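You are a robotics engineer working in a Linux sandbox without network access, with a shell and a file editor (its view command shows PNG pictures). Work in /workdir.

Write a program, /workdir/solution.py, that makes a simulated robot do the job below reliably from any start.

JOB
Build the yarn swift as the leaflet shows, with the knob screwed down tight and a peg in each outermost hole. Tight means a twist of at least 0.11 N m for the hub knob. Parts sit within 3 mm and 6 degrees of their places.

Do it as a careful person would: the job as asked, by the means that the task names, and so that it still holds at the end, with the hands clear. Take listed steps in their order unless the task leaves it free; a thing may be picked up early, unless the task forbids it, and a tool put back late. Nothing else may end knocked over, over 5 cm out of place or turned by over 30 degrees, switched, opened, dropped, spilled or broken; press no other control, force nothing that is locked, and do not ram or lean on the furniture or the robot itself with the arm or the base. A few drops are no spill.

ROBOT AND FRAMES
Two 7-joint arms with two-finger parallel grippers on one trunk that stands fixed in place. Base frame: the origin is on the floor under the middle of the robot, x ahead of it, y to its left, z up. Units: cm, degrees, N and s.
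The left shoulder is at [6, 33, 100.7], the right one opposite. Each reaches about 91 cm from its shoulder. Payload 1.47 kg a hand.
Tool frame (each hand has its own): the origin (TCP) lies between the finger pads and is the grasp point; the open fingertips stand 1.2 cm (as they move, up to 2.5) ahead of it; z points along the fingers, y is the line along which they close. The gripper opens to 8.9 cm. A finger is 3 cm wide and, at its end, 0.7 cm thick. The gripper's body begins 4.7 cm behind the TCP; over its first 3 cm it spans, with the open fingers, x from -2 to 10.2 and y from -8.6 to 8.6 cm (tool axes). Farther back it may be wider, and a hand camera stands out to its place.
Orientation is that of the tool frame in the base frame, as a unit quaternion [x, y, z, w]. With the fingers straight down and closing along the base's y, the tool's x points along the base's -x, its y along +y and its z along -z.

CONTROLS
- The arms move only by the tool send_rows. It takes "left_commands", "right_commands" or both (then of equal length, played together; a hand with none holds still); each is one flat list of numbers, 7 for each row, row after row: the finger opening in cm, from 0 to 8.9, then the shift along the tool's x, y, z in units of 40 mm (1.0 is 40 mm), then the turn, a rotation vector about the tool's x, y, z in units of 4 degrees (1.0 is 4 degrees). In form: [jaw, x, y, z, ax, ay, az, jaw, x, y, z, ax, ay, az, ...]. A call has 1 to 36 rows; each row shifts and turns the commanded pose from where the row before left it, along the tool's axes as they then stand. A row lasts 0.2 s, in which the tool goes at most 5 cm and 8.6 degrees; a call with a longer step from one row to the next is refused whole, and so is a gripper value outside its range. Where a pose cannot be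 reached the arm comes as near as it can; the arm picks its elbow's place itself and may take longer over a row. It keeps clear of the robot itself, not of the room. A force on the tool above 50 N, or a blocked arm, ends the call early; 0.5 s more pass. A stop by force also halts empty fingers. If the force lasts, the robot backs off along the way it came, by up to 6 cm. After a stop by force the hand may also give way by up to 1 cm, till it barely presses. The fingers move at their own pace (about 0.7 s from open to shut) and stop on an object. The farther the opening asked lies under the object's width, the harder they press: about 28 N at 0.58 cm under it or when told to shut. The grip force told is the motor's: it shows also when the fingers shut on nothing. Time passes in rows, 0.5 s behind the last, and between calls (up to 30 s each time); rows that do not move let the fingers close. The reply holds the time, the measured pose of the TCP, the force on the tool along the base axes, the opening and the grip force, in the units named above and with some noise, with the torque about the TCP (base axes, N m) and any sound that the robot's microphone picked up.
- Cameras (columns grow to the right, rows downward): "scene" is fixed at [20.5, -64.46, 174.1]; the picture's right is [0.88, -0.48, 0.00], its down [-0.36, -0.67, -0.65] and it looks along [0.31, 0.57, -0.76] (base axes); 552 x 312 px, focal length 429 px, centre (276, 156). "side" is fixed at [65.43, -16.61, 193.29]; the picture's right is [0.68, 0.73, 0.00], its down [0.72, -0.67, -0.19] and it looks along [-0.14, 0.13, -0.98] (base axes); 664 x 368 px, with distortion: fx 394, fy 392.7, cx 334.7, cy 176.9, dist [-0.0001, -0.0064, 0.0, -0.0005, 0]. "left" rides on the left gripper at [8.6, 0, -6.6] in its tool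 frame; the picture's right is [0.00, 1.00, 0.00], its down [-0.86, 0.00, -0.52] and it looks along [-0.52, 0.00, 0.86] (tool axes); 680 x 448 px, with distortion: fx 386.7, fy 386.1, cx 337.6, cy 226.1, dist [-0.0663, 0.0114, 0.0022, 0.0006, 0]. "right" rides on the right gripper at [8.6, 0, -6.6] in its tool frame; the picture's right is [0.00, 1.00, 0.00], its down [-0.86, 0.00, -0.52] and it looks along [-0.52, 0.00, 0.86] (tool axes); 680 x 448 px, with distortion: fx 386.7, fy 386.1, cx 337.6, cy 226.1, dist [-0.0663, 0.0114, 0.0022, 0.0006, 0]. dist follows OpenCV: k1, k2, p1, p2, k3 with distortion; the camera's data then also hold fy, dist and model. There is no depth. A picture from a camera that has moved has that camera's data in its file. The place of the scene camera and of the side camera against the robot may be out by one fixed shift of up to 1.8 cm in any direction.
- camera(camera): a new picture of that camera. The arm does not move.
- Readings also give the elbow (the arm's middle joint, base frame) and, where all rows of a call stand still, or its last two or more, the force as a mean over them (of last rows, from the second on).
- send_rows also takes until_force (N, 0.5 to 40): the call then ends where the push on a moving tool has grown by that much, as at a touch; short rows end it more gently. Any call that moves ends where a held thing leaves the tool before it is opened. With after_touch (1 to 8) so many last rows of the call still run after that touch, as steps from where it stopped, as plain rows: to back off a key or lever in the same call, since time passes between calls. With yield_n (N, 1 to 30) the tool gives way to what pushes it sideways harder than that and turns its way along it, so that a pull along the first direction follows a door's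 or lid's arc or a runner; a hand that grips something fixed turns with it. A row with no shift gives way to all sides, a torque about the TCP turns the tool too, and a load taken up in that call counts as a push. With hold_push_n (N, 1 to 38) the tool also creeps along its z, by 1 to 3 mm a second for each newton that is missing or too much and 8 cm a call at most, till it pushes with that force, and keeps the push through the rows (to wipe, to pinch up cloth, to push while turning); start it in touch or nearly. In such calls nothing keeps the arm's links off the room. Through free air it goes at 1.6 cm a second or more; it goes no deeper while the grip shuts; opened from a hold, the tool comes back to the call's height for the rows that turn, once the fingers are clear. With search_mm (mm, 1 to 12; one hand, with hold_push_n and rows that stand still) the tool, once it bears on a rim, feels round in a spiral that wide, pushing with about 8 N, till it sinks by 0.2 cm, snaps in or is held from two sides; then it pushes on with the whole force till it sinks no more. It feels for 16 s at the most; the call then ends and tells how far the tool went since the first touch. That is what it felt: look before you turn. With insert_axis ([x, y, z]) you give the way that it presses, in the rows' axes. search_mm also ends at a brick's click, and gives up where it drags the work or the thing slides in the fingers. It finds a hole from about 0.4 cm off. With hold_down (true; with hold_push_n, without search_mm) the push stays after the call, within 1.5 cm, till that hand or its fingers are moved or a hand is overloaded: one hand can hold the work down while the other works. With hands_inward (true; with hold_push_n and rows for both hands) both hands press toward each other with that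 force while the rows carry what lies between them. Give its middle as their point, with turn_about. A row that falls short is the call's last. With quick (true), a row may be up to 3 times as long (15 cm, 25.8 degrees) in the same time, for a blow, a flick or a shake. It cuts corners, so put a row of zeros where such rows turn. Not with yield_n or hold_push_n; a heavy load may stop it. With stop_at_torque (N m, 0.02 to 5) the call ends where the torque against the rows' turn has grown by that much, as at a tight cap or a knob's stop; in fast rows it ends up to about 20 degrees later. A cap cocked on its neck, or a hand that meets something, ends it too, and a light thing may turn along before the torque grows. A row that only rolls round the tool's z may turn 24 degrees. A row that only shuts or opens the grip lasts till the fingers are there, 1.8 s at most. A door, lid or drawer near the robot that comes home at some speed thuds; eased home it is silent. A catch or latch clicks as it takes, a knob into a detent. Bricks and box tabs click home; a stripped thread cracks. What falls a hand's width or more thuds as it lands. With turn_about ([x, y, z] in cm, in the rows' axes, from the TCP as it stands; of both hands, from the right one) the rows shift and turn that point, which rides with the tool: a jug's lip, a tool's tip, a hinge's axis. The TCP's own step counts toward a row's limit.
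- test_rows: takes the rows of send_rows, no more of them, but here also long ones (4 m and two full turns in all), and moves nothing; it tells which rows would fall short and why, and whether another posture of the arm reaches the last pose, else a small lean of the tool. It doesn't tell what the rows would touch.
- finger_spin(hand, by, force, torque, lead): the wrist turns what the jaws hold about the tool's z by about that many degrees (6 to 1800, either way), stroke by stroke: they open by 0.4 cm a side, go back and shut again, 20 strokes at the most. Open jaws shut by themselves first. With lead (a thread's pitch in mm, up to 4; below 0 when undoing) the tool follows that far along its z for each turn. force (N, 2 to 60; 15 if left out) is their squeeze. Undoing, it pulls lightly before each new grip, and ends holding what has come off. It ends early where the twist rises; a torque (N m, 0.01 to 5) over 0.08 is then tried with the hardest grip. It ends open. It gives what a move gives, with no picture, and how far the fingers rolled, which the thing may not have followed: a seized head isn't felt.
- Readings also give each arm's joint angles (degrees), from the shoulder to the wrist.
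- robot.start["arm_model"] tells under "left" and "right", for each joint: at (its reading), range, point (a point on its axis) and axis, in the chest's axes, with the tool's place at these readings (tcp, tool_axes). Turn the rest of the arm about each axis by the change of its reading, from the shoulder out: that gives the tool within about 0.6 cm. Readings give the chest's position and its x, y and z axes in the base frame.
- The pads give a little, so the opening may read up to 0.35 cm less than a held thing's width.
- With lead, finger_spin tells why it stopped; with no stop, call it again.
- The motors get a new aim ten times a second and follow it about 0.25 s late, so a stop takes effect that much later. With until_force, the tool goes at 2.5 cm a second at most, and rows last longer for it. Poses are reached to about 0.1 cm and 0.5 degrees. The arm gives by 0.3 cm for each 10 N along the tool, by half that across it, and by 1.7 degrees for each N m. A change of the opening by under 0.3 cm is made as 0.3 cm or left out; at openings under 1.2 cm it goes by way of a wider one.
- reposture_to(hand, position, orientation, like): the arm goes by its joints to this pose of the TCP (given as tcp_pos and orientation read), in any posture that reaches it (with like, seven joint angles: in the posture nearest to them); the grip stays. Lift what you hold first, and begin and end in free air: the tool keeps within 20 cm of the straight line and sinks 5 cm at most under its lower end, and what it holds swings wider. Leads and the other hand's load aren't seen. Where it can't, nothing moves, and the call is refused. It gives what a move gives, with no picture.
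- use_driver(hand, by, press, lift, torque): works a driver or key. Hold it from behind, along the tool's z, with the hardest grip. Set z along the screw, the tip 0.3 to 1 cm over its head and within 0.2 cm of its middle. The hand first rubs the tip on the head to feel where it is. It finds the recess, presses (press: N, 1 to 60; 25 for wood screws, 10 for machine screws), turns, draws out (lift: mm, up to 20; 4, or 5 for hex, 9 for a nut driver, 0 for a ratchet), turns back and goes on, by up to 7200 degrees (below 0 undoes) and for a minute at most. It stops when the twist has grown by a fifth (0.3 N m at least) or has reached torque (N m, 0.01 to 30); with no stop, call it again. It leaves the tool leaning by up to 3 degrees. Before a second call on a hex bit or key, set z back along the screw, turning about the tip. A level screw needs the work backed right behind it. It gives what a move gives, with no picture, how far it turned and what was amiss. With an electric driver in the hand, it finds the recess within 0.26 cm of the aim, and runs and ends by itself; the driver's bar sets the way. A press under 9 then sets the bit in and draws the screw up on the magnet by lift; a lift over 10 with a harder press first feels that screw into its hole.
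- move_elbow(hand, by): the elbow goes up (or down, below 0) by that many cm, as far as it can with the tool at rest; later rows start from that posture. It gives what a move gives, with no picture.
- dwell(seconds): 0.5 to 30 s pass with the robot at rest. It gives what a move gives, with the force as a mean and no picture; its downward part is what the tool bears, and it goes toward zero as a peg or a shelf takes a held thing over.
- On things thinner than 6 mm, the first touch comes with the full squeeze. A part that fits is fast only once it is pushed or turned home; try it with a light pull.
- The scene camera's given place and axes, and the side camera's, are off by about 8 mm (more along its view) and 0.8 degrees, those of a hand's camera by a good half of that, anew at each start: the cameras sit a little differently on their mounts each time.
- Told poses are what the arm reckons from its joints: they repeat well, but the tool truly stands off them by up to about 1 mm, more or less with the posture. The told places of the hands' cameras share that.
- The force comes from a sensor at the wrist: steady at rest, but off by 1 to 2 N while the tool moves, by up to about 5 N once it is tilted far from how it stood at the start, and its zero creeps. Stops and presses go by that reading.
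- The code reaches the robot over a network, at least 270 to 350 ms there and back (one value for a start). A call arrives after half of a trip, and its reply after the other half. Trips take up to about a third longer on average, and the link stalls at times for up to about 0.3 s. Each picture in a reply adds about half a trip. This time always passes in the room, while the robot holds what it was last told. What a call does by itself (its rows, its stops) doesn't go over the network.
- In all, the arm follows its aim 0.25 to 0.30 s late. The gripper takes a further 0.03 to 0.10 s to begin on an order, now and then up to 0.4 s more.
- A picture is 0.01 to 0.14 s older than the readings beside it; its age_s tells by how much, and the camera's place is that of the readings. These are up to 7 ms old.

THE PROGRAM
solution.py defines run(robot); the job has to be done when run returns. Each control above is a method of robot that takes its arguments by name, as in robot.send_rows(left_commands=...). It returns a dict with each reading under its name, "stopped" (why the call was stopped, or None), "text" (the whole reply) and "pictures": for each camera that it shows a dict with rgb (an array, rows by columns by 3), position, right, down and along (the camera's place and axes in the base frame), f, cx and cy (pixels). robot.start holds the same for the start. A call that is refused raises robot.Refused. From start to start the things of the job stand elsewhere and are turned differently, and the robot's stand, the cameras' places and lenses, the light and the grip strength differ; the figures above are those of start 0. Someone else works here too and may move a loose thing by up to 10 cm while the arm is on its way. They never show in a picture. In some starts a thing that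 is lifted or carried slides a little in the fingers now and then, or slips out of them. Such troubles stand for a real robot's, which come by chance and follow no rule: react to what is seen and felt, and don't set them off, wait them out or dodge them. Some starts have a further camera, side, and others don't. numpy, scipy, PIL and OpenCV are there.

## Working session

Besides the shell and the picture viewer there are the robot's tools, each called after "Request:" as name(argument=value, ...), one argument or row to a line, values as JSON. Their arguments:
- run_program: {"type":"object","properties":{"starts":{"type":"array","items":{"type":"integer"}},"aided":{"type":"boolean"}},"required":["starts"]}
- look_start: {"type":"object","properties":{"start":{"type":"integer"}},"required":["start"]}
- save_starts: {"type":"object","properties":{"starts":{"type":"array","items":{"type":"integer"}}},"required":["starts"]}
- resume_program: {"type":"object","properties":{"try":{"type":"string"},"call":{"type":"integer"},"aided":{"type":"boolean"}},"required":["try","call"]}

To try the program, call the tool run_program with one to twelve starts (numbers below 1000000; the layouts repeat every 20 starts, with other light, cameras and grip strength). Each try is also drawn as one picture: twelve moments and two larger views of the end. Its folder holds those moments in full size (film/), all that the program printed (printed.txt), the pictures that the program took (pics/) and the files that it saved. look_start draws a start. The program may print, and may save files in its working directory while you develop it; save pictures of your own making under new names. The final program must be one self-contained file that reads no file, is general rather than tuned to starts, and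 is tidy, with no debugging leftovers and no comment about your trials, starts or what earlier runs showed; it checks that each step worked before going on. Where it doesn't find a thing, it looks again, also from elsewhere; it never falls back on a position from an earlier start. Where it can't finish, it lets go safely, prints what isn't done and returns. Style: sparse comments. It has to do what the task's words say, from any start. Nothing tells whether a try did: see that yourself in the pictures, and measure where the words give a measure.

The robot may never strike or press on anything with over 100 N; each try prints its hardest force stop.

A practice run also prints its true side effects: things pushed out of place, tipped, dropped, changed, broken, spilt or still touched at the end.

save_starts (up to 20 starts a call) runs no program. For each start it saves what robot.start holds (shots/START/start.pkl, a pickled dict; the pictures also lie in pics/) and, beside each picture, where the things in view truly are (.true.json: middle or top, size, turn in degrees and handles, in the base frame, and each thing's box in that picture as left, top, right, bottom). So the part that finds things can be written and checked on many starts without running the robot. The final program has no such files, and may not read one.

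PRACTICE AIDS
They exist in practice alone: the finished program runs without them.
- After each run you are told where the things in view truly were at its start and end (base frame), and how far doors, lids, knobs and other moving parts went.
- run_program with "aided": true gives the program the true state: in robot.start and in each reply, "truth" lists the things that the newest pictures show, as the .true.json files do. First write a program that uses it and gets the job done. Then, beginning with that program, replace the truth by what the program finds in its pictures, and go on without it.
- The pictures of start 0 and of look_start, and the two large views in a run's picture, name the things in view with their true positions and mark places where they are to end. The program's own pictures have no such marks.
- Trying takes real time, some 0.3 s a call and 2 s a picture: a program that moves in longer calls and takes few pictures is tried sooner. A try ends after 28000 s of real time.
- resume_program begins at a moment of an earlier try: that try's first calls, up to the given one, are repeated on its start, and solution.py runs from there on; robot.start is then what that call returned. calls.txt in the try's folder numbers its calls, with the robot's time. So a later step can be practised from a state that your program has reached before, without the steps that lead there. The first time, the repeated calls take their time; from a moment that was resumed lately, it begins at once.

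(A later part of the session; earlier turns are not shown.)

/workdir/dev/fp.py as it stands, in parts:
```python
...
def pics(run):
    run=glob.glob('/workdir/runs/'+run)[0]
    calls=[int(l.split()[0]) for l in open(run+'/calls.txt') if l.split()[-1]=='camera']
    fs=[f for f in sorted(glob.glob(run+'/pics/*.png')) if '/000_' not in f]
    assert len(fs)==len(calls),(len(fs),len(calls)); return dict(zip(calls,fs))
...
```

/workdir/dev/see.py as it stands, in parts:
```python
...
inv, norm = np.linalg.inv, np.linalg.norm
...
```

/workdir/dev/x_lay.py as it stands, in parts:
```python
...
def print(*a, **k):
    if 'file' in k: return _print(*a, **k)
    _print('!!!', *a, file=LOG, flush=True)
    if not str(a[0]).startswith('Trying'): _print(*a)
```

Request:
run_program(
  starts=[88,89,90,91,92,93,94,95,96,97,98,99],
)

```text
start 88: the program ran to its end; ended at 794 s after 318 calls; force stops 0; side effects: none; picture: runs/046_start88/film.png
truly, at the start (base frame, cm): swift foot middle [45.5, 17.7, 79.5], turned -119.0 degrees; hub spacer middle [53.1, -5.2, 76.4], turned -86.0 degrees; slip washer middle [46.4, -21.1, 76.3], turned 89.0 degrees; swift arm middle [63.3, 37.0, 76.2], turned 1.0 degrees; swift arm middle [57.1, 44.7, 76.2], turned 179.0 degrees; skein peg middle [56.0, -13.2, 80.1], turned 89.0 degrees; skein peg middle [64.0, -13.3, 80.1], turned 89.0 degrees; skein peg middle [55.9, -21.2, 80.1], turned 89.0 degrees; skein peg middle [63.9, -21.3, 80.1], turned 89.0 degrees; hub knob middle [59.0, -27.9, 76.5], turned -126.0 degrees; swift project board middle [56.2, 11.8, 75.4], turned -91.0 degrees
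truly, at the end (base frame, cm): swift foot middle [47.0, 5.9, 79.5], turned -141.0 degrees; hub spacer middle [47.0, 6.0, 79.0], turned -84.0 degrees; slip washer middle [47.0, 6.0, 80.3], turned 6.0 degrees; swift arm middle [46.9, 5.9, 81.4], turned 155.0 degrees; swift arm middle [46.9, 5.9, 81.4], turned -113.0 degrees; skein peg middle [32.8, 12.3, 85.5], turned -60.0 degrees; skein peg middle [53.0, 20.2, 85.5], turned -159.0 degrees; skein peg middle [40.8, -8.4, 85.5], turned 25.0 degrees; skein peg middle [61.0, -0.5, 85.5], turned 115.0 degrees; hub knob middle [47.0, 5.9, 83.7], turned -93.0 degrees
The yarn swift is built.

start 89: the program ran to its end; ended at 830 s after 340 calls; force stops 0; side effects: none; picture: runs/046_start89/film.png
truly, at the start (base frame, cm): swift foot middle [42.7, 26.8, 79.5], turned 126.0 degrees; hub spacer middle [33.4, 11.4, 76.4], turned -72.0 degrees; slip washer middle [32.0, -17.0, 76.3], turned 90.0 degrees; swift arm middle [42.0, 41.0, 76.2], turned 180.0 degrees; swift arm middle [42.0, 49.0, 76.2], turned -180.0 degrees; skein peg middle [41.5, -9.0, 80.1], turned 90.0 degrees; skein peg middle [49.5, -9.0, 80.1], turned 90.0 degrees; skein peg middle [41.5, -17.0, 80.1], turned 90.0 degrees; skein peg middle [49.5, -17.0, 80.1], turned 90.0 degrees; hub knob middle [55.4, -19.0, 76.5], turned -84.0 degrees; swift project board middle [41.5, 16.0, 75.4], turned -90.0 degrees
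truly, at the end (base frame, cm): swift foot middle [45.1, 10.9, 79.5], turned 103.0 degrees; hub spacer middle [45.1, 10.9, 79.0], turned -83.0 degrees; slip washer middle [45.1, 10.9, 80.3], turned 148.0 degrees; swift arm middle [45.1, 10.9, 81.4], turned -141.0 degrees; swift arm middle [45.1, 10.9, 81.4], turned -49.0 degrees; skein peg middle [55.2, -0.9, 85.5], turned -80.0 degrees; skein peg middle [33.0, 1.1, 85.5], turned -174.0 degrees; skein peg middle [57.1, 20.7, 85.5], turned -59.0 degrees; skein peg middle [35.0, 22.6, 85.5], turned 85.0 degrees; hub knob middle [45.1, 10.9, 83.7], turned -72.0 degrees
Trying to put on the arm with the notch down: the arm with the notch down slipped out of the fingers
The yarn swift is built.

start 90: the program ran to its end; ended at 967 s after 401 calls; force stops 0; side effects: none; picture: runs/046_start90/film.png
truly, at the start (base frame, cm): swift foot middle [48.1, 8.3, 79.5], turned 137.0 degrees; hub spacer middle [61.5, -0.9, 76.4], turned -156.0 degrees; slip washer middle [47.3, -22.3, 76.3], turned 90.0 degrees; swift arm middle [56.3, 28.2, 76.2], turned -164.0 degrees; swift arm middle [56.7, 43.8, 76.2], turned -180.0 degrees; skein peg middle [56.7, -14.2, 80.1], turned 90.0 degrees; skein peg middle [64.7, -14.1, 80.1], turned 90.0 degrees; skein peg middle [56.8, -22.2, 80.1], turned 90.0 degrees; skein peg middle [64.8, -22.1, 80.1], turned 90.0 degrees; hub knob middle [59.7, -28.4, 76.5], turned -92.0 degrees; swift project board middle [56.5, 10.8, 75.4], turned -90.0 degrees
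truly, at the end (base frame, cm): swift foot middle [47.9, 4.7, 79.5], turned 117.0 degrees; hub spacer middle [48.0, 4.7, 79.0], turned -146.0 degrees; slip washer middle [48.0, 4.7, 80.3], turned 72.0 degrees; swift arm middle [47.9, 4.7, 81.4], turned -142.0 degrees; swift arm middle [47.9, 4.7, 81.4], turned 127.0 degrees; skein peg middle [57.1, -7.8, 85.5], turned -121.0 degrees; skein peg middle [60.2, 14.2, 85.5], turned 162.0 degrees; skein peg middle [35.6, -4.8, 85.5], turned -6.0 degrees; skein peg middle [38.6, 17.1, 85.5], turned -111.0 degrees; hub knob middle [47.9, 4.7, 83.7], turned -63.0 degrees
Trying to stand the foot: the foot is not where it was
Trying to put in peg 4: the check failed
The yarn swift is built.

start 91: the program ran to its end; ended at 811 s after 313 calls; force stops 0; side effects: none; picture: runs/046_start91/film.png
truly, at the start (base frame, cm): swift foot middle [32.3, 28.9, 79.5], turned 169.0 degrees; hub spacer middle [30.2, -4.1, 76.4], turned 63.0 degrees; slip washer middle [31.7, -18.4, 76.3], turned 90.0 degrees; swift arm middle [41.5, 39.6, 76.2], turned -180.0 degrees; swift arm middle [41.5, 47.6, 76.2], turned -180.0 degrees; skein peg middle [41.2, -10.4, 80.1], turned 90.0 degrees; skein peg middle [49.2, -10.4, 80.1], turned 90.0 degrees; skein peg middle [41.2, -18.4, 80.1], turned 90.0 degrees; skein peg middle [49.2, -18.4, 80.1], turned 90.0 degrees; hub knob middle [47.1, -27.5, 76.5], turned 61.0 degrees; swift project board middle [41.1, 14.6, 75.4], turned -90.0 degrees; yarn swift leaflet middle [74.3, 17.0, 87.3], turned -96.0 degrees
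truly, at the end (base frame, cm): swift foot middle [33.7, 11.3, 79.5], turned 130.0 degrees; hub spacer middle [33.6, 11.3, 79.0], turned 94.0 degrees; slip washer middle [33.7, 11.4, 80.3], turned 137.0 degrees; swift arm middle [33.7, 11.3, 81.4], turned 153.0 degrees; swift arm middle [33.7, 11.4, 81.4], turned -117.0 degrees; skein peg middle [47.5, 4.2, 85.5], turned 140.0 degrees; skein peg middle [40.8, 25.2, 85.5], turned 133.0 degrees; skein peg middle [19.9, 18.4, 85.5], turned 164.0 degrees; skein peg middle [26.7, -2.5, 85.5], turned 39.0 degrees; hub knob middle [33.7, 11.3, 83.7], turned 104.0 degrees
The yarn swift is built.

start 92: the program ran to its end; ended at 771 s after 304 calls; force stops 0; side effects: none; picture: runs/046_start92/film.png
truly, at the start (base frame, cm): swift foot middle [55.1, 7.3, 79.5], turned 105.0 degrees; hub spacer middle [42.0, -8.8, 76.4], turned 45.0 degrees; slip washer middle [46.8, -37.8, 76.3], turned 90.0 degrees; swift arm middle [57.2, 20.2, 76.2], turned 180.0 degrees; swift arm middle [57.2, 28.2, 76.2], turned 180.0 degrees; skein peg middle [56.4, -29.8, 80.1], turned 90.0 degrees; skein peg middle [64.4, -29.9, 80.1], turned 90.0 degrees; skein peg middle [56.3, -37.8, 80.1], turned 90.0 degrees; skein peg middle [64.3, -37.9, 80.1], turned 90.0 degrees; hub knob middle [38.4, -31.3, 76.5], turned 63.0 degrees; swift project board middle [56.5, -4.8, 75.4], turned -90.0 degrees
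truly, at the end (base frame, cm): swift foot middle [47.4, 3.4, 79.5], turned 98.0 degrees; hub spacer middle [47.4, 3.4, 79.0], turned 47.0 degrees; slip washer middle [47.4, 3.4, 80.3], turned -160.0 degrees; swift arm middle [47.5, 3.4, 81.4], turned -103.0 degrees; swift arm middle [47.5, 3.4, 81.4], turned 166.0 degrees; skein peg middle [51.0, 18.5, 85.5], turned -112.0 degrees; skein peg middle [62.5, -0.5, 85.5], turned 130.0 degrees; skein peg middle [32.5, 7.3, 85.5], turned -170.0 degrees; skein peg middle [44.0, -11.7, 85.5], turned 41.0 degrees; hub knob middle [47.4, 3.4, 83.7], turned 104.0 degrees
The yarn swift is built.

start 93: the program ran to its end; ended at 719 s after 293 calls; force stops 0; side effects: none; picture: runs/046_start93/film.png
truly, at the start (base frame, cm): swift foot middle [43.9, -3.1, 79.5], turned 61.0 degrees; hub spacer middle [65.4, -18.1, 76.4], turned 25.0 degrees; slip washer middle [42.0, -32.8, 76.3], turned 90.0 degrees; swift arm middle [49.3, 18.7, 76.2], turned 173.0 degrees; swift arm middle [51.6, 33.2, 76.2], turned -180.0 degrees; skein peg middle [51.5, -24.8, 80.1], turned 90.0 degrees; skein peg middle [59.5, -24.7, 80.1], turned 90.0 degrees; skein peg middle [51.5, -32.8, 80.1], turned 90.0 degrees; skein peg middle [59.5, -32.7, 80.1], turned 90.0 degrees; hub knob middle [36.4, 9.0, 76.5], turned 163.0 degrees; swift project board middle [51.3, 0.2, 75.4], turned -90.0 degrees
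truly, at the end (base frame, cm): swift foot middle [48.0, 1.0, 79.5], turned 58.0 degrees; hub spacer middle [48.1, 1.0, 79.0], turned 43.0 degrees; slip washer middle [48.0, 1.0, 80.3], turned 54.0 degrees; swift arm middle [48.1, 1.0, 81.4], turned 127.0 degrees; swift arm middle [48.1, 1.0, 81.4], turned 38.0 degrees; skein peg middle [35.9, -8.6, 85.5], turned 68.0 degrees; skein peg middle [60.3, 10.6, 85.5], turned 74.0 degrees; skein peg middle [57.4, -11.4, 85.5], turned 88.0 degrees; skein peg middle [38.7, 13.4, 85.5], turned 102.0 degrees; hub knob middle [48.0, 1.0, 83.7], turned 149.0 degrees
The yarn swift is built.

start 94: the program ran to its end; ended at 816 s after 322 calls; force stops 0; side effects: none; picture: runs/046_start94/film.png
truly, at the start (base frame, cm): swift foot middle [51.5, 24.6, 79.5], turned -139.0 degrees; hub spacer middle [30.7, 26.5, 76.4], turned 122.0 degrees; slip washer middle [32.1, -16.3, 76.3], turned 90.0 degrees; swift arm middle [42.1, 41.7, 76.2], turned 180.0 degrees; swift arm middle [42.1, 49.7, 76.2], turned 180.0 degrees; skein peg middle [41.6, -8.3, 80.1], turned 90.0 degrees; skein peg middle [49.6, -8.3, 80.1], turned 90.0 degrees; skein peg middle [41.6, -16.3, 80.1], turned 90.0 degrees; skein peg middle [49.6, -16.3, 80.1], turned 90.0 degrees; hub knob middle [32.0, 6.5, 76.5], turned 27.0 degrees; swift project board middle [41.6, 16.7, 75.4], turned -90.0 degrees; yarn swift leaflet middle [75.4, 7.6, 87.3], turned -80.0 degrees
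truly, at the end (base frame, cm): swift foot middle [41.2, 12.9, 79.5], turned -166.0 degrees; hub spacer middle [41.2, 12.9, 79.0], turned 99.0 degrees; slip washer middle [41.2, 12.8, 80.3], turned 144.0 degrees; swift arm middle [41.2, 12.8, 81.4], turned 140.0 degrees; swift arm middle [41.2, 12.8, 81.4], turned 51.0 degrees; skein peg middle [31.3, 0.8, 85.5], turned -15.0 degrees; skein peg middle [51.0, 24.9, 85.5], turned 120.0 degrees; skein peg middle [53.0, 2.8, 85.5], turned 89.0 degrees; skein peg middle [29.3, 22.9, 85.5], turned 119.0 degrees; hub knob middle [41.2, 12.9, 83.7], turned 20.0 degrees
Trying to put on the spacer: the spacer is not where it was
The yarn swift is built.

start 95: the program ran to its end; ended at 774 s after 311 calls; force stops 0; side effects: none; picture: runs/046_start95/film.png
truly, at the start (base frame, cm): swift foot middle [55.0, 6.5, 79.5], turned 114.0 degrees; hub spacer middle [63.5, -11.9, 76.4], turned -178.0 degrees; slip washer middle [47.0, -27.0, 76.3], turned 90.0 degrees; swift arm middle [53.4, 29.7, 76.2], turned 171.0 degrees; swift arm middle [57.0, 39.0, 76.2], turned -180.0 degrees; skein peg middle [56.5, -19.0, 80.1], turned 90.0 degrees; skein peg middle [64.5, -19.0, 80.1], turned 90.0 degrees; skein peg middle [56.5, -27.0, 80.1], turned 90.0 degrees; skein peg middle [64.5, -27.0, 80.1], turned 90.0 degrees; hub knob middle [52.2, -9.8, 76.5], turned 117.0 degrees; swift project board middle [56.5, 6.0, 75.4], turned -90.0 degrees
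truly, at the end (base frame, cm): swift foot middle [48.0, 3.0, 79.5], turned 105.0 degrees; hub spacer middle [48.1, 3.1, 79.0], turned -158.0 degrees; slip washer middle [48.1, 3.0, 80.3], turned 60.0 degrees; swift arm middle [48.1, 3.0, 81.4], turned 113.0 degrees; swift arm middle [48.1, 3.0, 81.4], turned 24.0 degrees; skein peg middle [54.2, -11.3, 85.5], turned 80.0 degrees; skein peg middle [34.0, -3.4, 85.5], turned -21.0 degrees; skein peg middle [62.2, 9.4, 85.5], turned 57.0 degrees; skein peg middle [42.0, 17.2, 85.5], turned 83.0 degrees; hub knob middle [48.0, 3.0, 83.7], turned 137.0 degrees
The yarn swift is built.

start 96: the program ran to its end; ended at 802 s after 324 calls; force stops 0; side effects: none; picture: runs/046_start96/film.png
truly, at the start (base frame, cm): swift foot middle [52.2, 14.3, 79.5], turned -133.0 degrees; hub spacer middle [39.9, -30.8, 76.4], turned -120.0 degrees; slip washer middle [41.3, -21.6, 76.3], turned 89.0 degrees; swift arm middle [52.0, 36.3, 76.2], turned 179.0 degrees; swift arm middle [52.1, 44.3, 76.2], turned 179.0 degrees; skein peg middle [50.9, -13.7, 80.1], turned 89.0 degrees; skein peg middle [58.9, -13.8, 80.1], turned 89.0 degrees; skein peg middle [50.8, -21.7, 80.1], turned 89.0 degrees; skein peg middle [58.8, -21.8, 80.1], turned 89.0 degrees; hub knob middle [60.8, -8.1, 76.5], turned -117.0 degrees; swift project board middle [51.2, 11.3, 75.4], turned -91.0 degrees
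truly, at the end (base frame, cm): swift foot middle [43.9, 7.2, 79.5], turned -159.0 degrees; hub spacer middle [43.9, 7.2, 79.0], turned -86.0 degrees; slip washer middle [43.9, 7.2, 80.3], turned 33.0 degrees; swift arm middle [43.8, 7.1, 81.4], turned -15.0 degrees; swift arm middle [43.8, 7.1, 81.4], turned -103.0 degrees; skein peg middle [28.8, 11.0, 85.5], turned -60.0 degrees; skein peg middle [47.3, 22.2, 85.5], turned -148.0 degrees; skein peg middle [40.3, -8.0, 85.5], turned 33.0 degrees; skein peg middle [58.8, 3.2, 85.5], turned 125.0 degrees; hub knob middle [43.9, 7.2, 83.7], turned -157.0 degrees
The yarn swift is built.

start 97: the program ran to its end; ended at 807 s after 324 calls; force stops 0; side effects: none; picture: runs/046_start97/film.png
truly, at the start (base frame, cm): swift foot middle [49.0, -7.0, 79.5], turned 159.0 degrees; hub spacer middle [56.0, -42.0, 76.4], turned 65.0 degrees; slip washer middle [37.2, -33.3, 76.3], turned 90.0 degrees; swift arm middle [45.5, 22.6, 76.2], turned 167.0 degrees; swift arm middle [47.0, 32.7, 76.2], turned -180.0 degrees; skein peg middle [46.7, -25.3, 80.1], turned 90.0 degrees; skein peg middle [54.7, -25.3, 80.1], turned 90.0 degrees; skein peg middle [46.7, -33.3, 80.1], turned 90.0 degrees; skein peg middle [54.7, -33.3, 80.1], turned 90.0 degrees; hub knob middle [62.5, -12.3, 76.5], turned 63.0 degrees; swift project board middle [46.6, -0.3, 75.4], turned -90.0 degrees; yarn swift leaflet middle [79.0, -4.1, 87.3], turned -90.0 degrees
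truly, at the end (base frame, cm): swift foot middle [45.2, -2.6, 79.5], turned 161.0 degrees; hub spacer middle [45.2, -2.6, 79.0], turned 105.0 degrees; slip washer middle [45.2, -2.6, 80.3], turned -165.0 degrees; swift arm middle [45.3, -2.7, 81.4], turned 130.0 degrees; swift arm middle [45.3, -2.7, 81.4], turned -139.0 degrees; skein peg middle [55.2, -14.6, 85.5], turned 130.0 degrees; skein peg middle [35.4, 9.3, 85.5], turned 150.0 degrees; skein peg middle [57.0, 7.5, 85.5], turned -128.0 degrees; skein peg middle [33.6, -12.8, 85.5], turned 36.0 degrees; hub knob middle [45.2, -2.6, 83.7], turned 59.0 degrees
The yarn swift is built.

start 98: the program ran to its end; ended at 768 s after 312 calls; force stops 0; side effects: none; picture: runs/046_start98/film.png
truly, at the start (base frame, cm): swift foot middle [58.4, 10.8, 79.5], turned -180.0 degrees; hub spacer middle [40.1, -9.8, 76.4], turned 103.0 degrees; slip washer middle [35.9, -19.2, 76.3], turned 90.0 degrees; swift arm middle [44.5, 28.9, 76.2], turned -161.0 degrees; swift arm middle [46.4, 46.7, 76.2], turned 180.0 degrees; skein peg middle [45.5, -11.3, 80.1], turned 90.0 degrees; skein peg middle [53.5, -11.4, 80.1], turned 90.0 degrees; skein peg middle [45.4, -19.3, 80.1], turned 90.0 degrees; skein peg middle [53.4, -19.4, 80.1], turned 90.0 degrees; hub knob middle [62.4, 0.7, 76.5], turned 10.0 degrees; swift project board middle [45.7, 13.7, 75.4], turned -90.0 degrees
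truly, at the end (base frame, cm): swift foot middle [38.9, 10.0, 79.5], turned 157.0 degrees; hub spacer middle [38.9, 10.1, 79.0], turned 79.0 degrees; slip washer middle [38.9, 10.1, 80.3], turned 133.0 degrees; swift arm middle [38.9, 10.1, 81.4], turned -111.0 degrees; swift arm middle [38.9, 10.1, 81.4], turned 158.0 degrees; skein peg middle [44.5, 24.6, 85.5], turned -168.0 degrees; skein peg middle [53.3, 4.3, 85.5], turned 112.0 degrees; skein peg middle [24.5, 15.9, 85.5], turned -123.0 degrees; skein peg middle [33.5, -4.4, 85.5], turned 34.0 degrees; hub knob middle [38.9, 10.0, 83.7], turned -17.0 degrees
The yarn swift is built.

start 99: the program ran to its end; ended at 751 s after 306 calls; force stops 0; side effects: none; picture: runs/046_start99/film.png
truly, at the start (base frame, cm): swift foot middle [48.7, 11.3, 79.5], turned -34.0 degrees; hub spacer middle [59.7, -32.5, 76.4], turned 4.0 degrees; slip washer middle [41.8, -25.7, 76.3], turned 91.0 degrees; swift arm middle [52.5, 28.3, 76.2], turned -16.0 degrees; swift arm middle [50.8, 40.4, 76.2], turned -179.0 degrees; skein peg middle [51.2, -17.6, 80.1], turned 91.0 degrees; skein peg middle [59.2, -17.5, 80.1], turned 91.0 degrees; skein peg middle [51.3, -25.6, 80.1], turned 91.0 degrees; skein peg middle [59.3, -25.5, 80.1], turned 91.0 degrees; hub knob middle [34.2, -9.8, 76.5], turned -161.0 degrees; swift project board middle [50.8, 7.4, 75.4], turned -89.0 degrees
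truly, at the end (base frame, cm): swift foot middle [43.4, 5.8, 79.5], turned -72.0 degrees; hub spacer middle [43.4, 5.7, 79.0], turned 20.0 degrees; slip washer middle [43.4, 5.7, 80.3], turned 41.0 degrees; swift arm middle [43.5, 5.8, 81.4], turned -24.0 degrees; swift arm middle [43.5, 5.8, 81.4], turned -112.0 degrees; skein peg middle [57.7, -0.4, 85.5], turned 108.0 degrees; skein peg middle [49.4, 20.1, 85.5], turned -177.0 degrees; skein peg middle [29.3, 12.0, 85.5], turned -171.0 degrees; skein peg middle [37.6, -8.6, 85.5], turned 38.0 degrees; hub knob middle [43.4, 5.8, 83.7], turned -164.0 degrees
The yarn swift is built.
```

```bash
cd /workdir
python - <<'E'
import numpy as np
R={88:((47.0,5.9),(46.9,5.9),155,-113,[(32.8,12.3),(53.0,20.2),(40.8,-8.4),(61.0,-0.5)]),
89:((45.1,10.9),(45.1,10.9),-141,-49,[(55.2,-0.9),(33.0,1.1),(57.1,20.7),(35.0,22.6)]),
90:((47.9,4.7),(47.9,4.7),-142,127,[(57.1,-7.8),(60.2,14.2),(35.6,-4.8),(38.6,17.1)]),
91:((33.7,11.3),(33.7,11.35),153,-117,[(47.5,4.2),(40.8,25.2),(19.9,18.4),(26.7,-2.5)]),
92:((47.4,3.4),(47.5,3.4),-103,166,[(51.0,18.5),(62.5,-0.5),(32.5,7.3),(44.0,-11.7)]),
93:((48.0,1.0),(48.1,1.0),127,38,[(35.9,-8.6),(60.3,10.6),(57.4,-11.4),(38.7,13.4)]),
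94:((41.2,12.9),(41.2,12.8),140,51,[(31.3,0.8),(51.0,24.9),(53.0,2.8),(29.3,22.9)]),
95:((48.0,3.0),(48.1,3.0),113,24,[(54.2,-11.3),(34.0,-3.4),(62.2,9.4),(42.0,17.2)]),
96:((43.9,7.2),(43.8,7.1),-15,-103,[(28.8,11.0),(47.3,22.2),(40.3,-8.0),(58.8,3.2)]),
97:((45.2,-2.6),(45.3,-2.7),130,-139,[(55.2,-14.6),(35.4,9.3),(57.0,7.5),(33.6,-12.8)]),
98:((38.9,10.0),(38.9,10.1),-111,158,[(44.5,24.6),(53.3,4.3),(24.5,15.9),(33.5,-4.4)]),
99:((43.4,5.8),(43.5,5.8),-24,-112,[(57.7,-0.4),(49.4,20.1),(29.3,12.0),(37.6,-8.6)])}
for s,(f,c,a,b,P) in R.items():
    H=np.array([np.add(c,15.5*np.array([np.cos(t),np.sin(t)])) for t in np.radians([a,a+180,b,b+180])])
    d=np.linalg.norm(np.array(P)[:,None]-H,axis=2)
    print(s,'arm off post %.2f'%np.linalg.norm(np.subtract(f,c)),'cross',(a-b)%180,'peg-hole',d.min(1).round(2),sorted(d.argmin(1)))
E
cat dev/fp.py; ls runs/046_start90/pics | grep png | tail -32 | tr '\n' ' '; echo; tail -100 runs/046_start90/calls.txt | awk '{printf "%s:%s ", $1, substr($4,1,4)}'
```

```text
88 arm off post 0.10 cross 88 peg-hole [0.16 0.05 0.05 0.16] [np.int64(0), np.int64(1), np.int64(2), np.int64(3)]
89 arm off post 0.00 cross 88 peg-hole [0.12 0.07 0.06 0.07] [np.int64(0), np.int64(1), np.int64(2), np.int64(3)]
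90 arm off post 0.00 cross 91 peg-hole [0.18 0.1  0.1  0.04] [np.int64(0), np.int64(1), np.int64(2), np.int64(3)]
91 arm off post 0.05 cross 90 peg-hole [0.11 0.07 0.02 0.05] [np.int64(0), np.int64(1), np.int64(2), np.int64(3)]
92 arm off post 0.10 cross 91 peg-hole [0.01 0.16 0.16 0.01] [np.int64(0), np.int64(1), np.int64(2), np.int64(3)]
93 arm off post 0.10 cross 89 peg-hole [0.06 0.06 0.04 0.07] [np.int64(0), np.int64(1), np.int64(2), np.int64(3)]
94 arm off post 0.10 cross 89 peg-hole [0.15 0.07 0.08 0.14] [np.int64(0), np.int64(1), np.int64(2), np.int64(3)]
95 arm off post 0.10 cross 89 peg-hole [0.05 0.11 0.11 0.08] [np.int64(0), np.int64(1), np.int64(2), np.int64(3)]
96 arm off post 0.14 cross 88 peg-hole [0.12 0.01 0.01 0.12] [np.int64(0), np.int64(1), np.int64(2), np.int64(3)]
97 arm off post 0.14 cross 89 peg-hole [0.07 0.14 0.03 0.07] [np.int64(0), np.int64(1), np.int64(2), np.int64(3)]
98 arm off post 0.10 cross 91 peg-hole [0.05 0.03 0.03 0.16] [np.int64(0), np.int64(1), np.int64(2), np.int64(3)]
99 arm off post 0.10 cross 88 peg-hole [0.11 0.12 0.11 0.1 ] [np.int64(0), np.int64(1), np.int64(2), np.int64(3)]
"""fp.py cols scale run:call ... : sheet of the pictures of final-build tries (the last picture at or before each call)"""
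import sys,glob,json,cv2,numpy as np
def pics(run):
    run=glob.glob('/workdir/runs/'+run)[0]
    calls=[int(l.split()[0]) for l in open(run+'/calls.txt') if l.split()[-1]=='camera']
    fs=[f for f in sorted(glob.glob(run+'/pics/*.png')) if '/000_' not in f]
    assert len(fs)==len(calls),(len(fs),len(calls)); return dict(zip(calls,fs))
if __name__=='__main__':
    cols,sc=int(sys.argv[1]),float(sys.argv[2]); ims=[]
    for a in sys.argv[3:]:
        run,c=a.split(':'); P=pics(run); k=max(x for x in P if x<=int(c))
        im=cv2.resize(cv2.imread(P[k]),None,fx=sc,fy=sc,interpolation=cv2.INTER_AREA); cv2.putText(im,f'{run[-2:]}:{k}',(3,14),0,.5,(0,0,255),1); ims.append(im)
        print(run,k,json.load(open(P[k][:-3]+'json'))['position'])
    while len(ims)%cols: ims.append(ims[0]*0)
    cv2.imwrite('/workdir/v/a.jpg',np.vstack([np.hstack(ims[i:i+cols]) for i in range(0,len(ims),cols)]),[1,90])
328_right.png 330_right.png 332_right.png 334_right.png 337_right.png 341_right.png 347_right.png 349_right.png 351_right.png 357_right.png 359_right.png 361_right.png 363_right.png 365_right.png 367_right.png 371_right.png 378_left.png 381_left.png 383_left.png 385_left.png 390_right.png 392_right.png 402_left.png 407_left.png 409_left.png 420_right.png 422_right.png 433_right.png 435_right.png 437_right.png 439_right.png 443_right.png 
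302:send 303:send 304:came 305:send 306:came 307:send 308:came 309:send 310:send 311:send 312:send 313:came 314:send 315:came 316:send 317:came 318:send 319:came 320:send 321:came 322:send 323:came 324:send 325:send 326:send 327:came 328:send 329:send 330:send 331:repo 332:send 333:send 334:came 335:send 336:came 337:send 338:came 339:send 340:came 341:send 342:repo 343:send 344:send 345:came 346:send 347:came 348:send 349:repo 350:send 351:send 352:send 353:send 354:send 355:send 356:came 357:send 358:repo 359:send 360:send 361:came 362:send 363:came 364:send 365:send 366:send 367:send 368:repo 369:send 370:send 371:repo 372:send 373:send 374:came 375:send 376:came 377:send 378:send 379:send 380:send 381:send 382:send 383:repo 384:send 385:send 386:came 387:send 388:came 389:send 390:came 391:send 392:came 393:send 394:send 395:send 396:came 397:send 398:send 399:send 400:repo 401:send 
```

```bash
cd /workdir; python dev/fp.py 4 0.55 046_start90:304 046_start90:306 046_start90:308 046_start90:313 046_start90:315 046_start90:317 046_start90:319 046_start90:321 046_start90:323 046_start90:327 046_start90:334 046_start90:336 046_start90:345 046_start90:347 046_start90:361 046_start90:396; sed -n 280,304p runs/046_start90/calls.txt | tr '\n' ' '
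```

```text
046_start90 304 [47.87, 4.72, 121.43]
046_start90 306 [69.96, -14.8, 96.41]
046_start90 308 [69.73, -15.13, 97.03]
046_start90 313 [69.92, -15.23, 95.01]
046_start90 315 [53.78, -12.19, 100.92]
046_start90 317 [53.81, -12.1, 99.74]
046_start90 319 [53.88, -12.08, 99.69]
046_start90 321 [53.8, -12.12, 99.74]
046_start90 323 [53.8, -12.14, 97.47]
046_start90 327 [48.08, 4.63, 121.55]
046_start90 334 [47.98, 4.73, 121.44]
046_start90 336 [47.9, 4.94, 121.44]
046_start90 345 [53.96, -5.43, 120.96]
046_start90 347 [54.16, -25.31, 121.17]
046_start90 361 [56.15, 16.6, 89.52]
046_start90 396 [47.98, 4.81, 121.52]
280 725.6 s send_rows 281 728.9 s send_rows 282 730.2 s send_rows 283 732.1 s send_rows 284 732.6 s camera 285 736.8 s send_rows 286 737.2 s camera 287 739.0 s send_rows 288 739.3 s camera 289 741.3 s send_rows 290 741.6 s camera 291 743.5 s send_rows 292 743.8 s camera 293 751.0 s send_rows 294 751.4 s camera 295 753.4 s send_rows 296 755.3 s send_rows 297 758.8 s send_rows 298 759.1 s camera 299 764.1 s send_rows 300 768.2 s send_rows 301 774.5 s send_rows 302 776.1 s send_rows 303 778.9 s send_rows 304 779.2 s camera 
```

View /workdir/v/a.jpg

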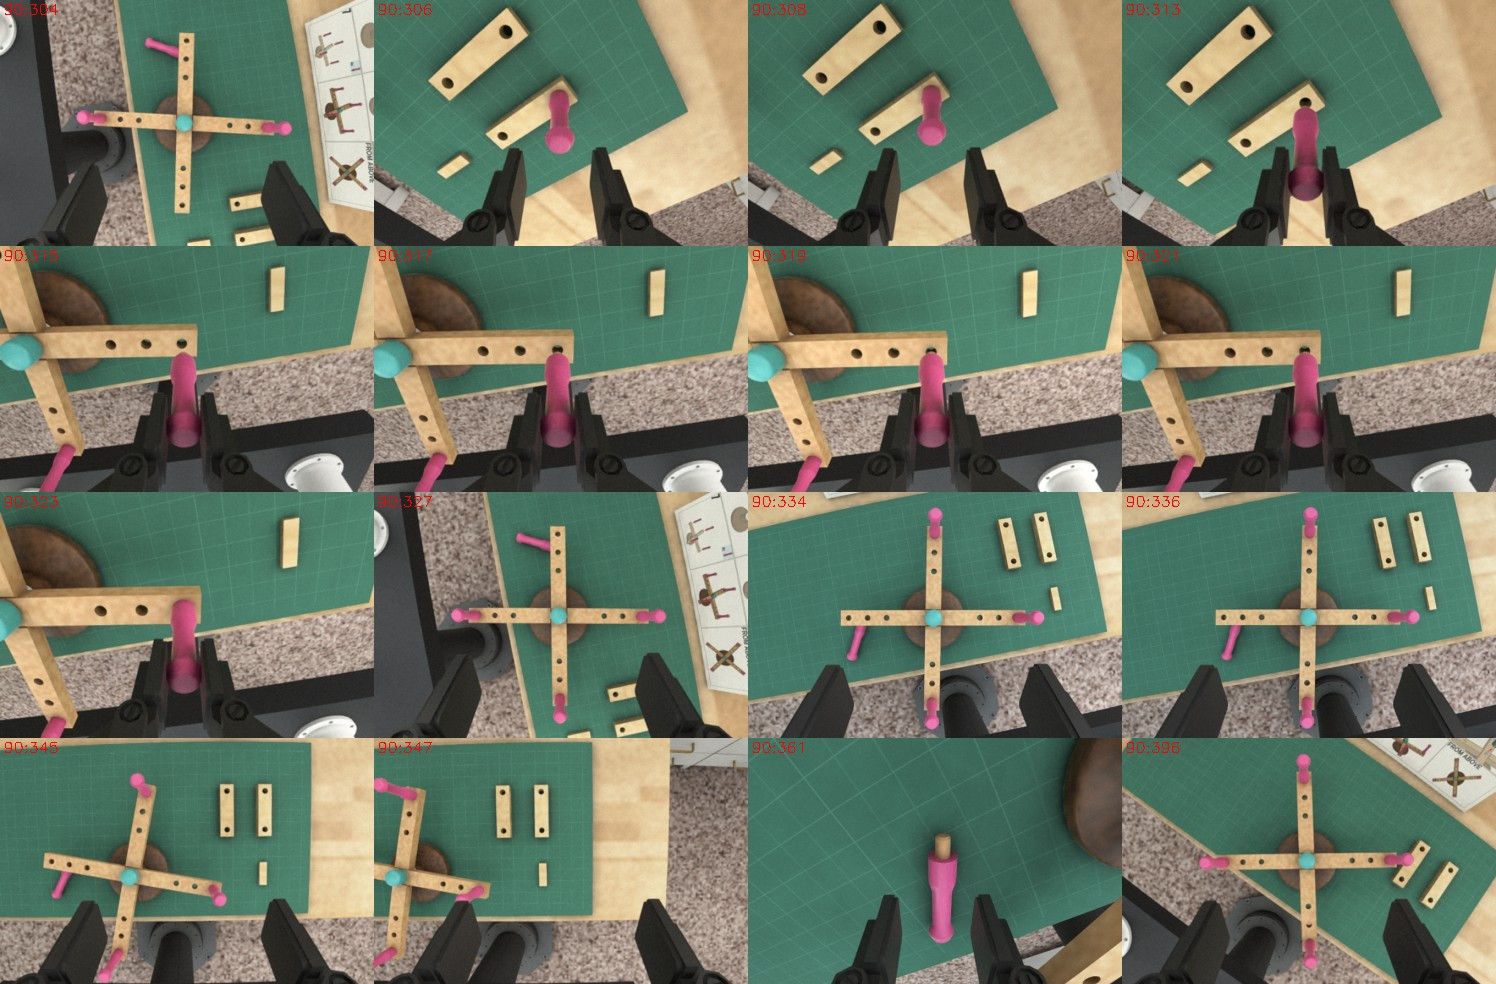

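```bash
cd /workdir; sed -n 205,283p runs/046_start90/calls.txt | awk '{printf "%s:%s(%s) ", $1, substr($4,1,4),$2}'; echo; python - <<'E'
import sys; sys.path.insert(0,'dev'); import fp
print([k for k in fp.pics('046_start90') if k>200])
E
python dev/fp.py 4 0.55 046_start90:243 046_start90:250 046_start90:256 046_start90:262 046_start90:268 046_start90:274 046_start90:279 046_start90:284 046_start90:286 046_start90:288 046_start90:290 046_start90:292 046_start90:294 046_start90:298 046_start90:304
```

```text
205:send(495.6) 206:came(496.0) 207:send(497.5) 208:send(501.2) 209:fing(561.7) 210:send(563.6) 211:send(564.8) 212:came(565.2) 213:send(566.7) 214:send(570.4) 215:fing(607.0) 216:send(608.5) 217:send(612.3) 218:send(613.6) 219:send(615.5) 220:send(616.8) 221:came(617.1) 222:send(620.6) 223:came(620.9) 224:send(623.8) 225:came(624.1) 226:send(625.8) 227:came(626.1) 228:send(627.8) 229:send(631.0) 230:send(632.6) 231:send(634.5) 232:came(634.9) 233:send(639.1) 234:came(639.5) 235:send(641.5) 236:came(641.8) 237:send(643.6) 238:came(644.0) 239:send(651.0) 240:came(651.3) 241:send(653.1) 242:send(655.2) 243:send(658.6) 244:came(659.0) 245:send(662.1) 246:came(662.5) 247:send(664.1) 248:came(664.5) 249:send(666.1) 250:send(669.5) 251:send(671.0) 252:send(672.9) 253:came(673.2) 254:send(676.4) 255:came(676.7) 256:send(678.7) 257:came(679.0) 258:send(680.9) 259:came(681.3) 260:send(683.1) 261:came(683.4) 262:send(685.3) 263:came(685.7) 264:send(692.5) 265:came(692.8) 266:send(694.9) 267:send(696.8) 268:send(699.0) 269:came(699.3) 270:send(704.4) 271:send(708.5) 272:send(714.0) 273:send(715.7) 274:send(718.4) 275:came(718.7) 276:send(721.8) 277:came(722.1) 278:send(723.7) 279:came(724.0) 280:send(725.6) 281:send(728.9) 282:send(730.2) 283:send(732.1) 
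[202, 206, 212, 221, 223, 225, 227, 232, 234, 236, 238, 240, 244, 246, 248, 253, 255, 257, 259, 261, 263, 265, 269, 275, 277, 279, 284, 286, 288, 290, 292, 294, 298, 304, 306, 308, 313, 315, 317, 319, 321, 323, 327, 334, 336, 338, 340, 345, 347, 356, 361, 363, 374, 376, 386, 388, 390, 392, 396]
046_start90 240 [52.45, -12.26, 97.44]
046_start90 248 [69.78, -7.17, 96.99]
046_start90 255 [65.27, 8.73, 100.91]
046_start90 261 [65.22, 8.77, 99.62]
046_start90 265 [65.36, 8.75, 97.35]
046_start90 269 [48.07, 4.66, 121.45]
046_start90 279 [63.01, -16.18, 96.92]
046_start90 284 [62.94, -16.15, 95.06]
046_start90 286 [51.09, -12.81, 100.98]
046_start90 288 [50.92, -12.71, 99.75]
046_start90 290 [50.95, -12.76, 99.72]
046_start90 292 [50.95, -12.75, 99.81]
046_start90 294 [50.93, -12.74, 97.49]
046_start90 298 [47.96, 4.82, 121.44]
046_start90 304 [47.87, 4.72, 121.43]
```

View /workdir/v/a.jpg

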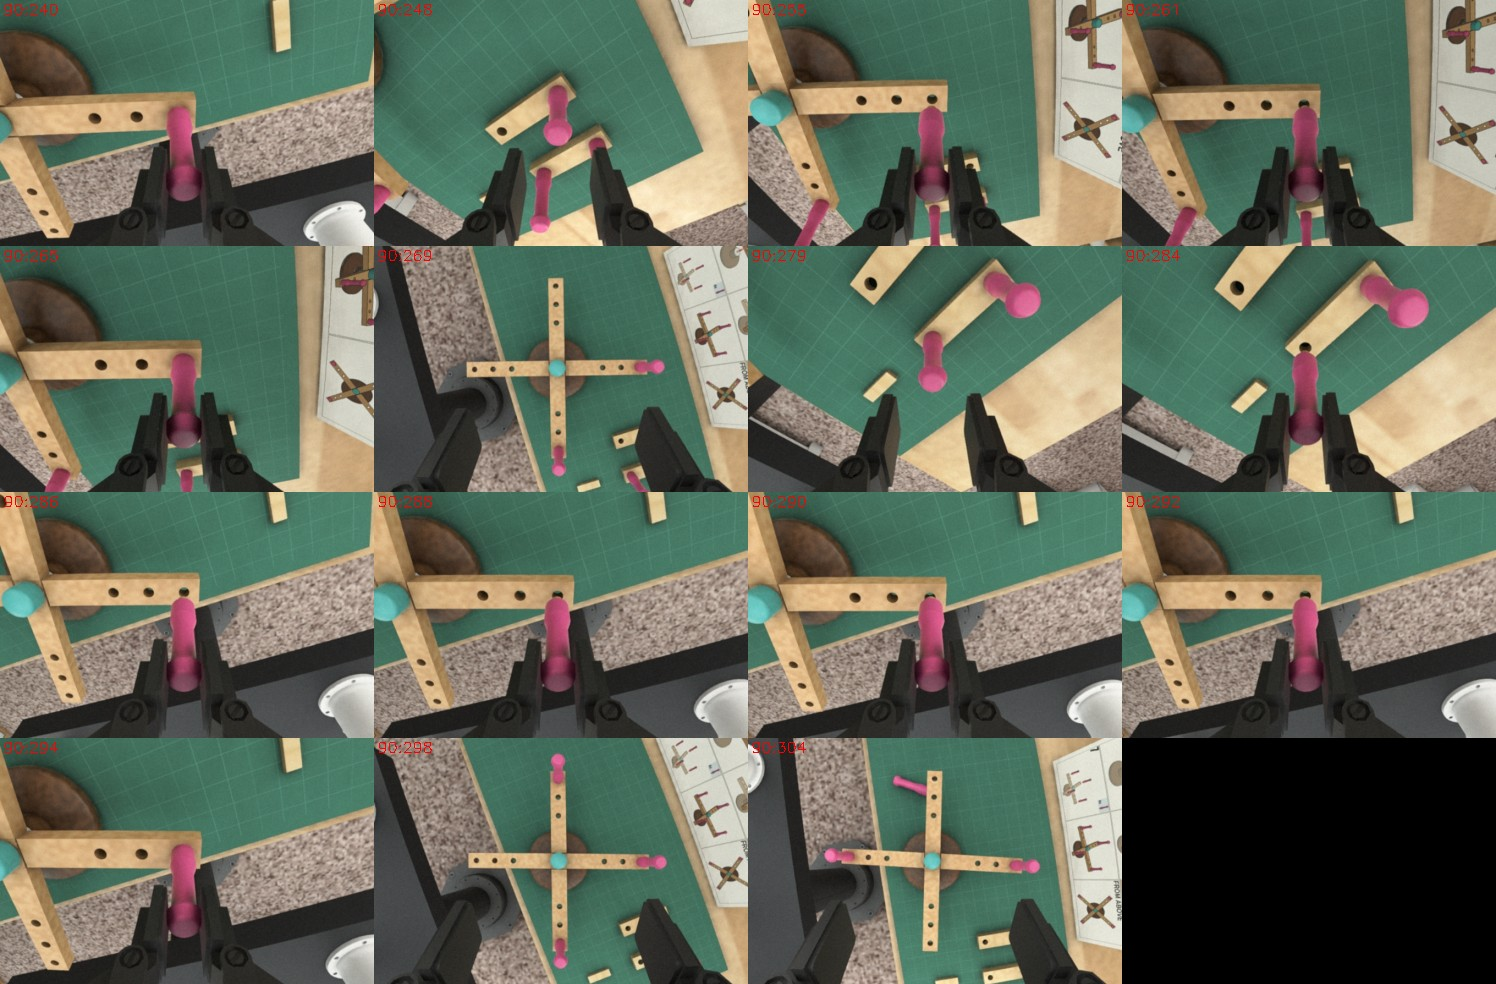

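```bash
cd /workdir
cat > solution.py <<'E'
def run(robot):
    for cam in ('right', 'scene'):
        r = robot.camera(camera=cam)
        print(cam, [(t['name'][-4:], t['centre'], t['tilt']) for t in r['truth'] if 'peg' in t['name'] or 'arm' in t['name']])
    print({k: v for k, v in robot.start.items() if k.startswith(('right', 'left_tcp', 'clock', 'stopped'))})
E
```

```text
(no output)
```

Request:
resume_program(
  try="046_start90",
  call=303,
  aided=true,
)

```text
start 90: the program ran to its end; ended at 780 s after 2 calls; force stops 0; side effects: none; picture: runs/047_start90/film.png
truly, at the start (base frame, cm): swift foot middle [48.1, 8.3, 79.5], turned 137.0 degrees; hub spacer middle [61.5, -0.9, 76.4], turned -156.0 degrees; slip washer middle [47.3, -22.3, 76.3], turned 90.0 degrees; swift arm middle [56.3, 28.2, 76.2], turned -164.0 degrees; swift arm middle [56.7, 43.8, 76.2], turned -180.0 degrees; skein peg middle [56.7, -14.2, 80.1], turned 90.0 degrees; skein peg middle [64.7, -14.1, 80.1], turned 90.0 degrees; skein peg middle [56.8, -22.2, 80.1], turned 90.0 degrees; skein peg middle [64.8, -22.1, 80.1], turned 90.0 degrees; hub knob middle [59.7, -28.4, 76.5], turned -92.0 degrees; swift project board middle [56.5, 10.8, 75.4], turned -90.0 degrees
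truly, at the end (base frame, cm): swift foot middle [47.9, 4.7, 79.5], turned 117.0 degrees; hub spacer middle [48.0, 4.7, 79.0], turned -146.0 degrees; slip washer middle [48.0, 4.7, 80.3], turned 74.0 degrees; swift arm middle [48.0, 4.7, 81.4], turned -12.0 degrees; swift arm middle [48.0, 4.7, 81.4], turned -100.0 degrees; skein peg middle [46.7, 21.1, 76.3], turned 66.0 degrees; skein peg middle [32.8, 7.8, 85.5], turned -67.0 degrees; skein peg middle [63.2, 1.6, 85.5], turned 125.0 degrees; skein peg middle [64.8, -22.1, 80.1], turned 90.0 degrees; hub knob middle [47.9, 4.7, 83.7], turned -63.0 degrees; swift project board middle [56.5, 10.8, 75.4], turned -90.0 degrees
right [(' arm', [48.0, 4.7, 81.4], 0), (' arm', [48.0, 4.7, 81.4], 180), (' peg', [46.7, 21.1, 76.3], 89), (' peg', [32.8, 7.8, 85.5], 0), (' peg', [63.2, 1.6, 85.5], 0), (' peg', [64.8, -22.1, 80.1], 0)]
scene [(' arm', [48.0, 4.7, 81.4], 0), (' arm', [48.0, 4.7, 81.4], 180), (' peg', [46.7, 21.1, 76.3], 89), (' peg', [32.8, 7.8, 85.5], 0), (' peg', [63.2, 1.6, 85.5], 0), (' peg', [64.8, -22.1, 80.1], 0)]
{'stopped': None, 'clock': 778.9, 'left_tcp_pos': [38.19, 65.8, 107.45], 'right_tcp_pos': [47.27, 0.79, 111.35], 'right_orientation': [0.726, 0.633, 0.203, -0.172], 'right_force': [0.1, -0.8, 0.1], 'right_wrist_torque': [0.09, -0.01, 0.02], 'right_opening': 8.88, 'right_grasp_force': 0.0, 'right_joint angles': [12.9, -5.7, 16.8, 107.6, 29.3, 60.7, -63.0], 'right_elbow': [7.7, -31.1, 130.41], "right joints allow a turn about the tool's z of": [240.0, -110.0]}
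```

Request:
resume_program(
  try="046_start90",
  call=301,
  aided=true,
)

```text
start 90: the program ran to its end; ended at 776 s after 2 calls; force stops 0; side effects: none; picture: runs/048_start90/film.png
truly, at the start (base frame, cm): swift foot middle [48.1, 8.3, 79.5], turned 137.0 degrees; hub spacer middle [61.5, -0.9, 76.4], turned -156.0 degrees; slip washer middle [47.3, -22.3, 76.3], turned 90.0 degrees; swift arm middle [56.3, 28.2, 76.2], turned -164.0 degrees; swift arm middle [56.7, 43.8, 76.2], turned -180.0 degrees; skein peg middle [56.7, -14.2, 80.1], turned 90.0 degrees; skein peg middle [64.7, -14.1, 80.1], turned 90.0 degrees; skein peg middle [56.8, -22.2, 80.1], turned 90.0 degrees; skein peg middle [64.8, -22.1, 80.1], turned 90.0 degrees; hub knob middle [59.7, -28.4, 76.5], turned -92.0 degrees; swift project board middle [56.5, 10.8, 75.4], turned -90.0 degrees
truly, at the end (base frame, cm): swift foot middle [47.9, 4.7, 79.5], turned 117.0 degrees; hub spacer middle [48.0, 4.7, 79.0], turned -146.0 degrees; slip washer middle [48.0, 4.7, 80.3], turned 74.0 degrees; swift arm middle [48.0, 4.7, 81.4], turned -12.0 degrees; swift arm middle [48.0, 4.7, 81.4], turned -100.0 degrees; skein peg middle [46.7, 21.1, 76.3], turned 66.0 degrees; skein peg middle [32.8, 7.8, 85.5], turned -67.0 degrees; skein peg middle [63.2, 1.6, 85.5], turned 125.0 degrees; skein peg middle [64.8, -22.1, 80.1], turned 90.0 degrees; hub knob middle [47.9, 4.7, 83.7], turned -63.0 degrees; swift project board middle [56.5, 10.8, 75.4], turned -90.0 degrees; yarn swift leaflet middle [88.5, 2.5, 87.3], turned -91.0 degrees
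right [(' arm', [48.0, 4.7, 81.4], 0), (' arm', [48.0, 4.7, 81.4], 180), (' peg', [46.7, 21.1, 76.3], 89), (' peg', [32.8, 7.8, 85.5], 0), (' peg', [63.2, 1.6, 85.5], 0), (' peg', [64.8, -22.1, 80.1], 0)]
scene [(' arm', [48.0, 4.7, 81.4], 0), (' arm', [48.0, 4.7, 81.4], 180), (' peg', [46.7, 21.1, 76.3], 89), (' peg', [32.8, 7.8, 85.5], 0), (' peg', [63.2, 1.6, 85.5], 0), (' peg', [64.8, -22.1, 80.1], 0)]
{'stopped': None, 'clock': 774.5, 'left_tcp_pos': [38.19, 65.8, 107.45], 'right_tcp_pos': [46.78, -5.69, 83.75], 'right_orientation': [0.74, 0.672, 0.001, -0.001], 'right_force': [-0.2, -0.5, 0.5], 'right_wrist_torque': [0.07, -0.05, 0.01], 'right_opening': 4.16, 'right_grasp_force': 0.0, 'right_joint angles': [16.7, 14.7, 17.7, 122.3, -6.3, 43.8, -46.1], 'right_elbow': [17.3, -28.0, 127.81], "right joints allow a turn about the tool's z of": [230.0, -160.0]}
```

Request:
resume_program(
  try="046_start90",
  call=300,
  aided=true,
)

```text
start 90: the program ran to its end; ended at 769 s after 2 calls; force stops 0; side effects: none; picture: runs/049_start90/film.png
truly, at the start (base frame, cm): swift foot middle [48.1, 8.3, 79.5], turned 137.0 degrees; hub spacer middle [61.5, -0.9, 76.4], turned -156.0 degrees; slip washer middle [47.3, -22.3, 76.3], turned 90.0 degrees; swift arm middle [56.3, 28.2, 76.2], turned -164.0 degrees; swift arm middle [56.7, 43.8, 76.2], turned -180.0 degrees; skein peg middle [56.7, -14.2, 80.1], turned 90.0 degrees; skein peg middle [64.7, -14.1, 80.1], turned 90.0 degrees; skein peg middle [56.8, -22.2, 80.1], turned 90.0 degrees; skein peg middle [64.8, -22.1, 80.1], turned 90.0 degrees; hub knob middle [59.7, -28.4, 76.5], turned -92.0 degrees; swift project board middle [56.5, 10.8, 75.4], turned -90.0 degrees
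truly, at the end (base frame, cm): swift foot middle [47.9, 4.7, 79.5], turned 117.0 degrees; hub spacer middle [48.0, 4.7, 79.0], turned -146.0 degrees; slip washer middle [48.0, 4.7, 80.3], turned 72.0 degrees; swift arm middle [48.0, 4.6, 81.4], turned -110.0 degrees; swift arm middle [48.0, 4.6, 81.4], turned 159.0 degrees; skein peg middle [62.4, -1.0, 85.5], turned 101.0 degrees; skein peg middle [53.3, 19.2, 85.5], turned -166.0 degrees; skein peg middle [42.7, -9.9, 85.5], turned 26.0 degrees; skein peg middle [64.8, -22.1, 80.1], turned 90.0 degrees; hub knob middle [47.9, 4.7, 83.7], turned -63.0 degrees; swift project board middle [56.5, 10.8, 75.4], turned -90.0 degrees
right [(' arm', [48.0, 4.6, 81.4], 0), (' arm', [48.0, 4.6, 81.4], 180), (' peg', [62.4, -1.0, 85.5], 0), (' peg', [53.3, 19.2, 85.5], 0), (' peg', [42.7, -9.9, 85.5], 0), (' peg', [64.8, -22.1, 80.1], 0)]
scene [(' arm', [48.0, 4.6, 81.4], 0), (' arm', [48.0, 4.6, 81.4], 180), (' peg', [62.4, -1.0, 85.5], 0), (' peg', [53.3, 19.2, 85.5], 0), (' peg', [42.7, -9.9, 85.5], 0), (' peg', [64.8, -22.1, 80.1], 0)]
{'stopped': None, 'clock': 768.2, 'left_tcp_pos': [38.18, 65.8, 107.45], 'right_tcp_pos': [38.12, 8.42, 83.65], 'right_orientation': [0.984, -0.179, -0.001, 0.001], 'right_force': [-0.1, -1.0, 0.7], 'right_wrist_torque': [0.14, -0.03, 0.0], 'right_opening': 4.16, 'right_grasp_force': 0.0, 'right_joint angles': [40.8, 20.1, 12.1, 114.2, -5.6, 46.3, 76.7], 'right_elbow': [16.5, -22.4, 126.51], "right joints allow a turn about the tool's z of": [110.0, -280.0]}
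```

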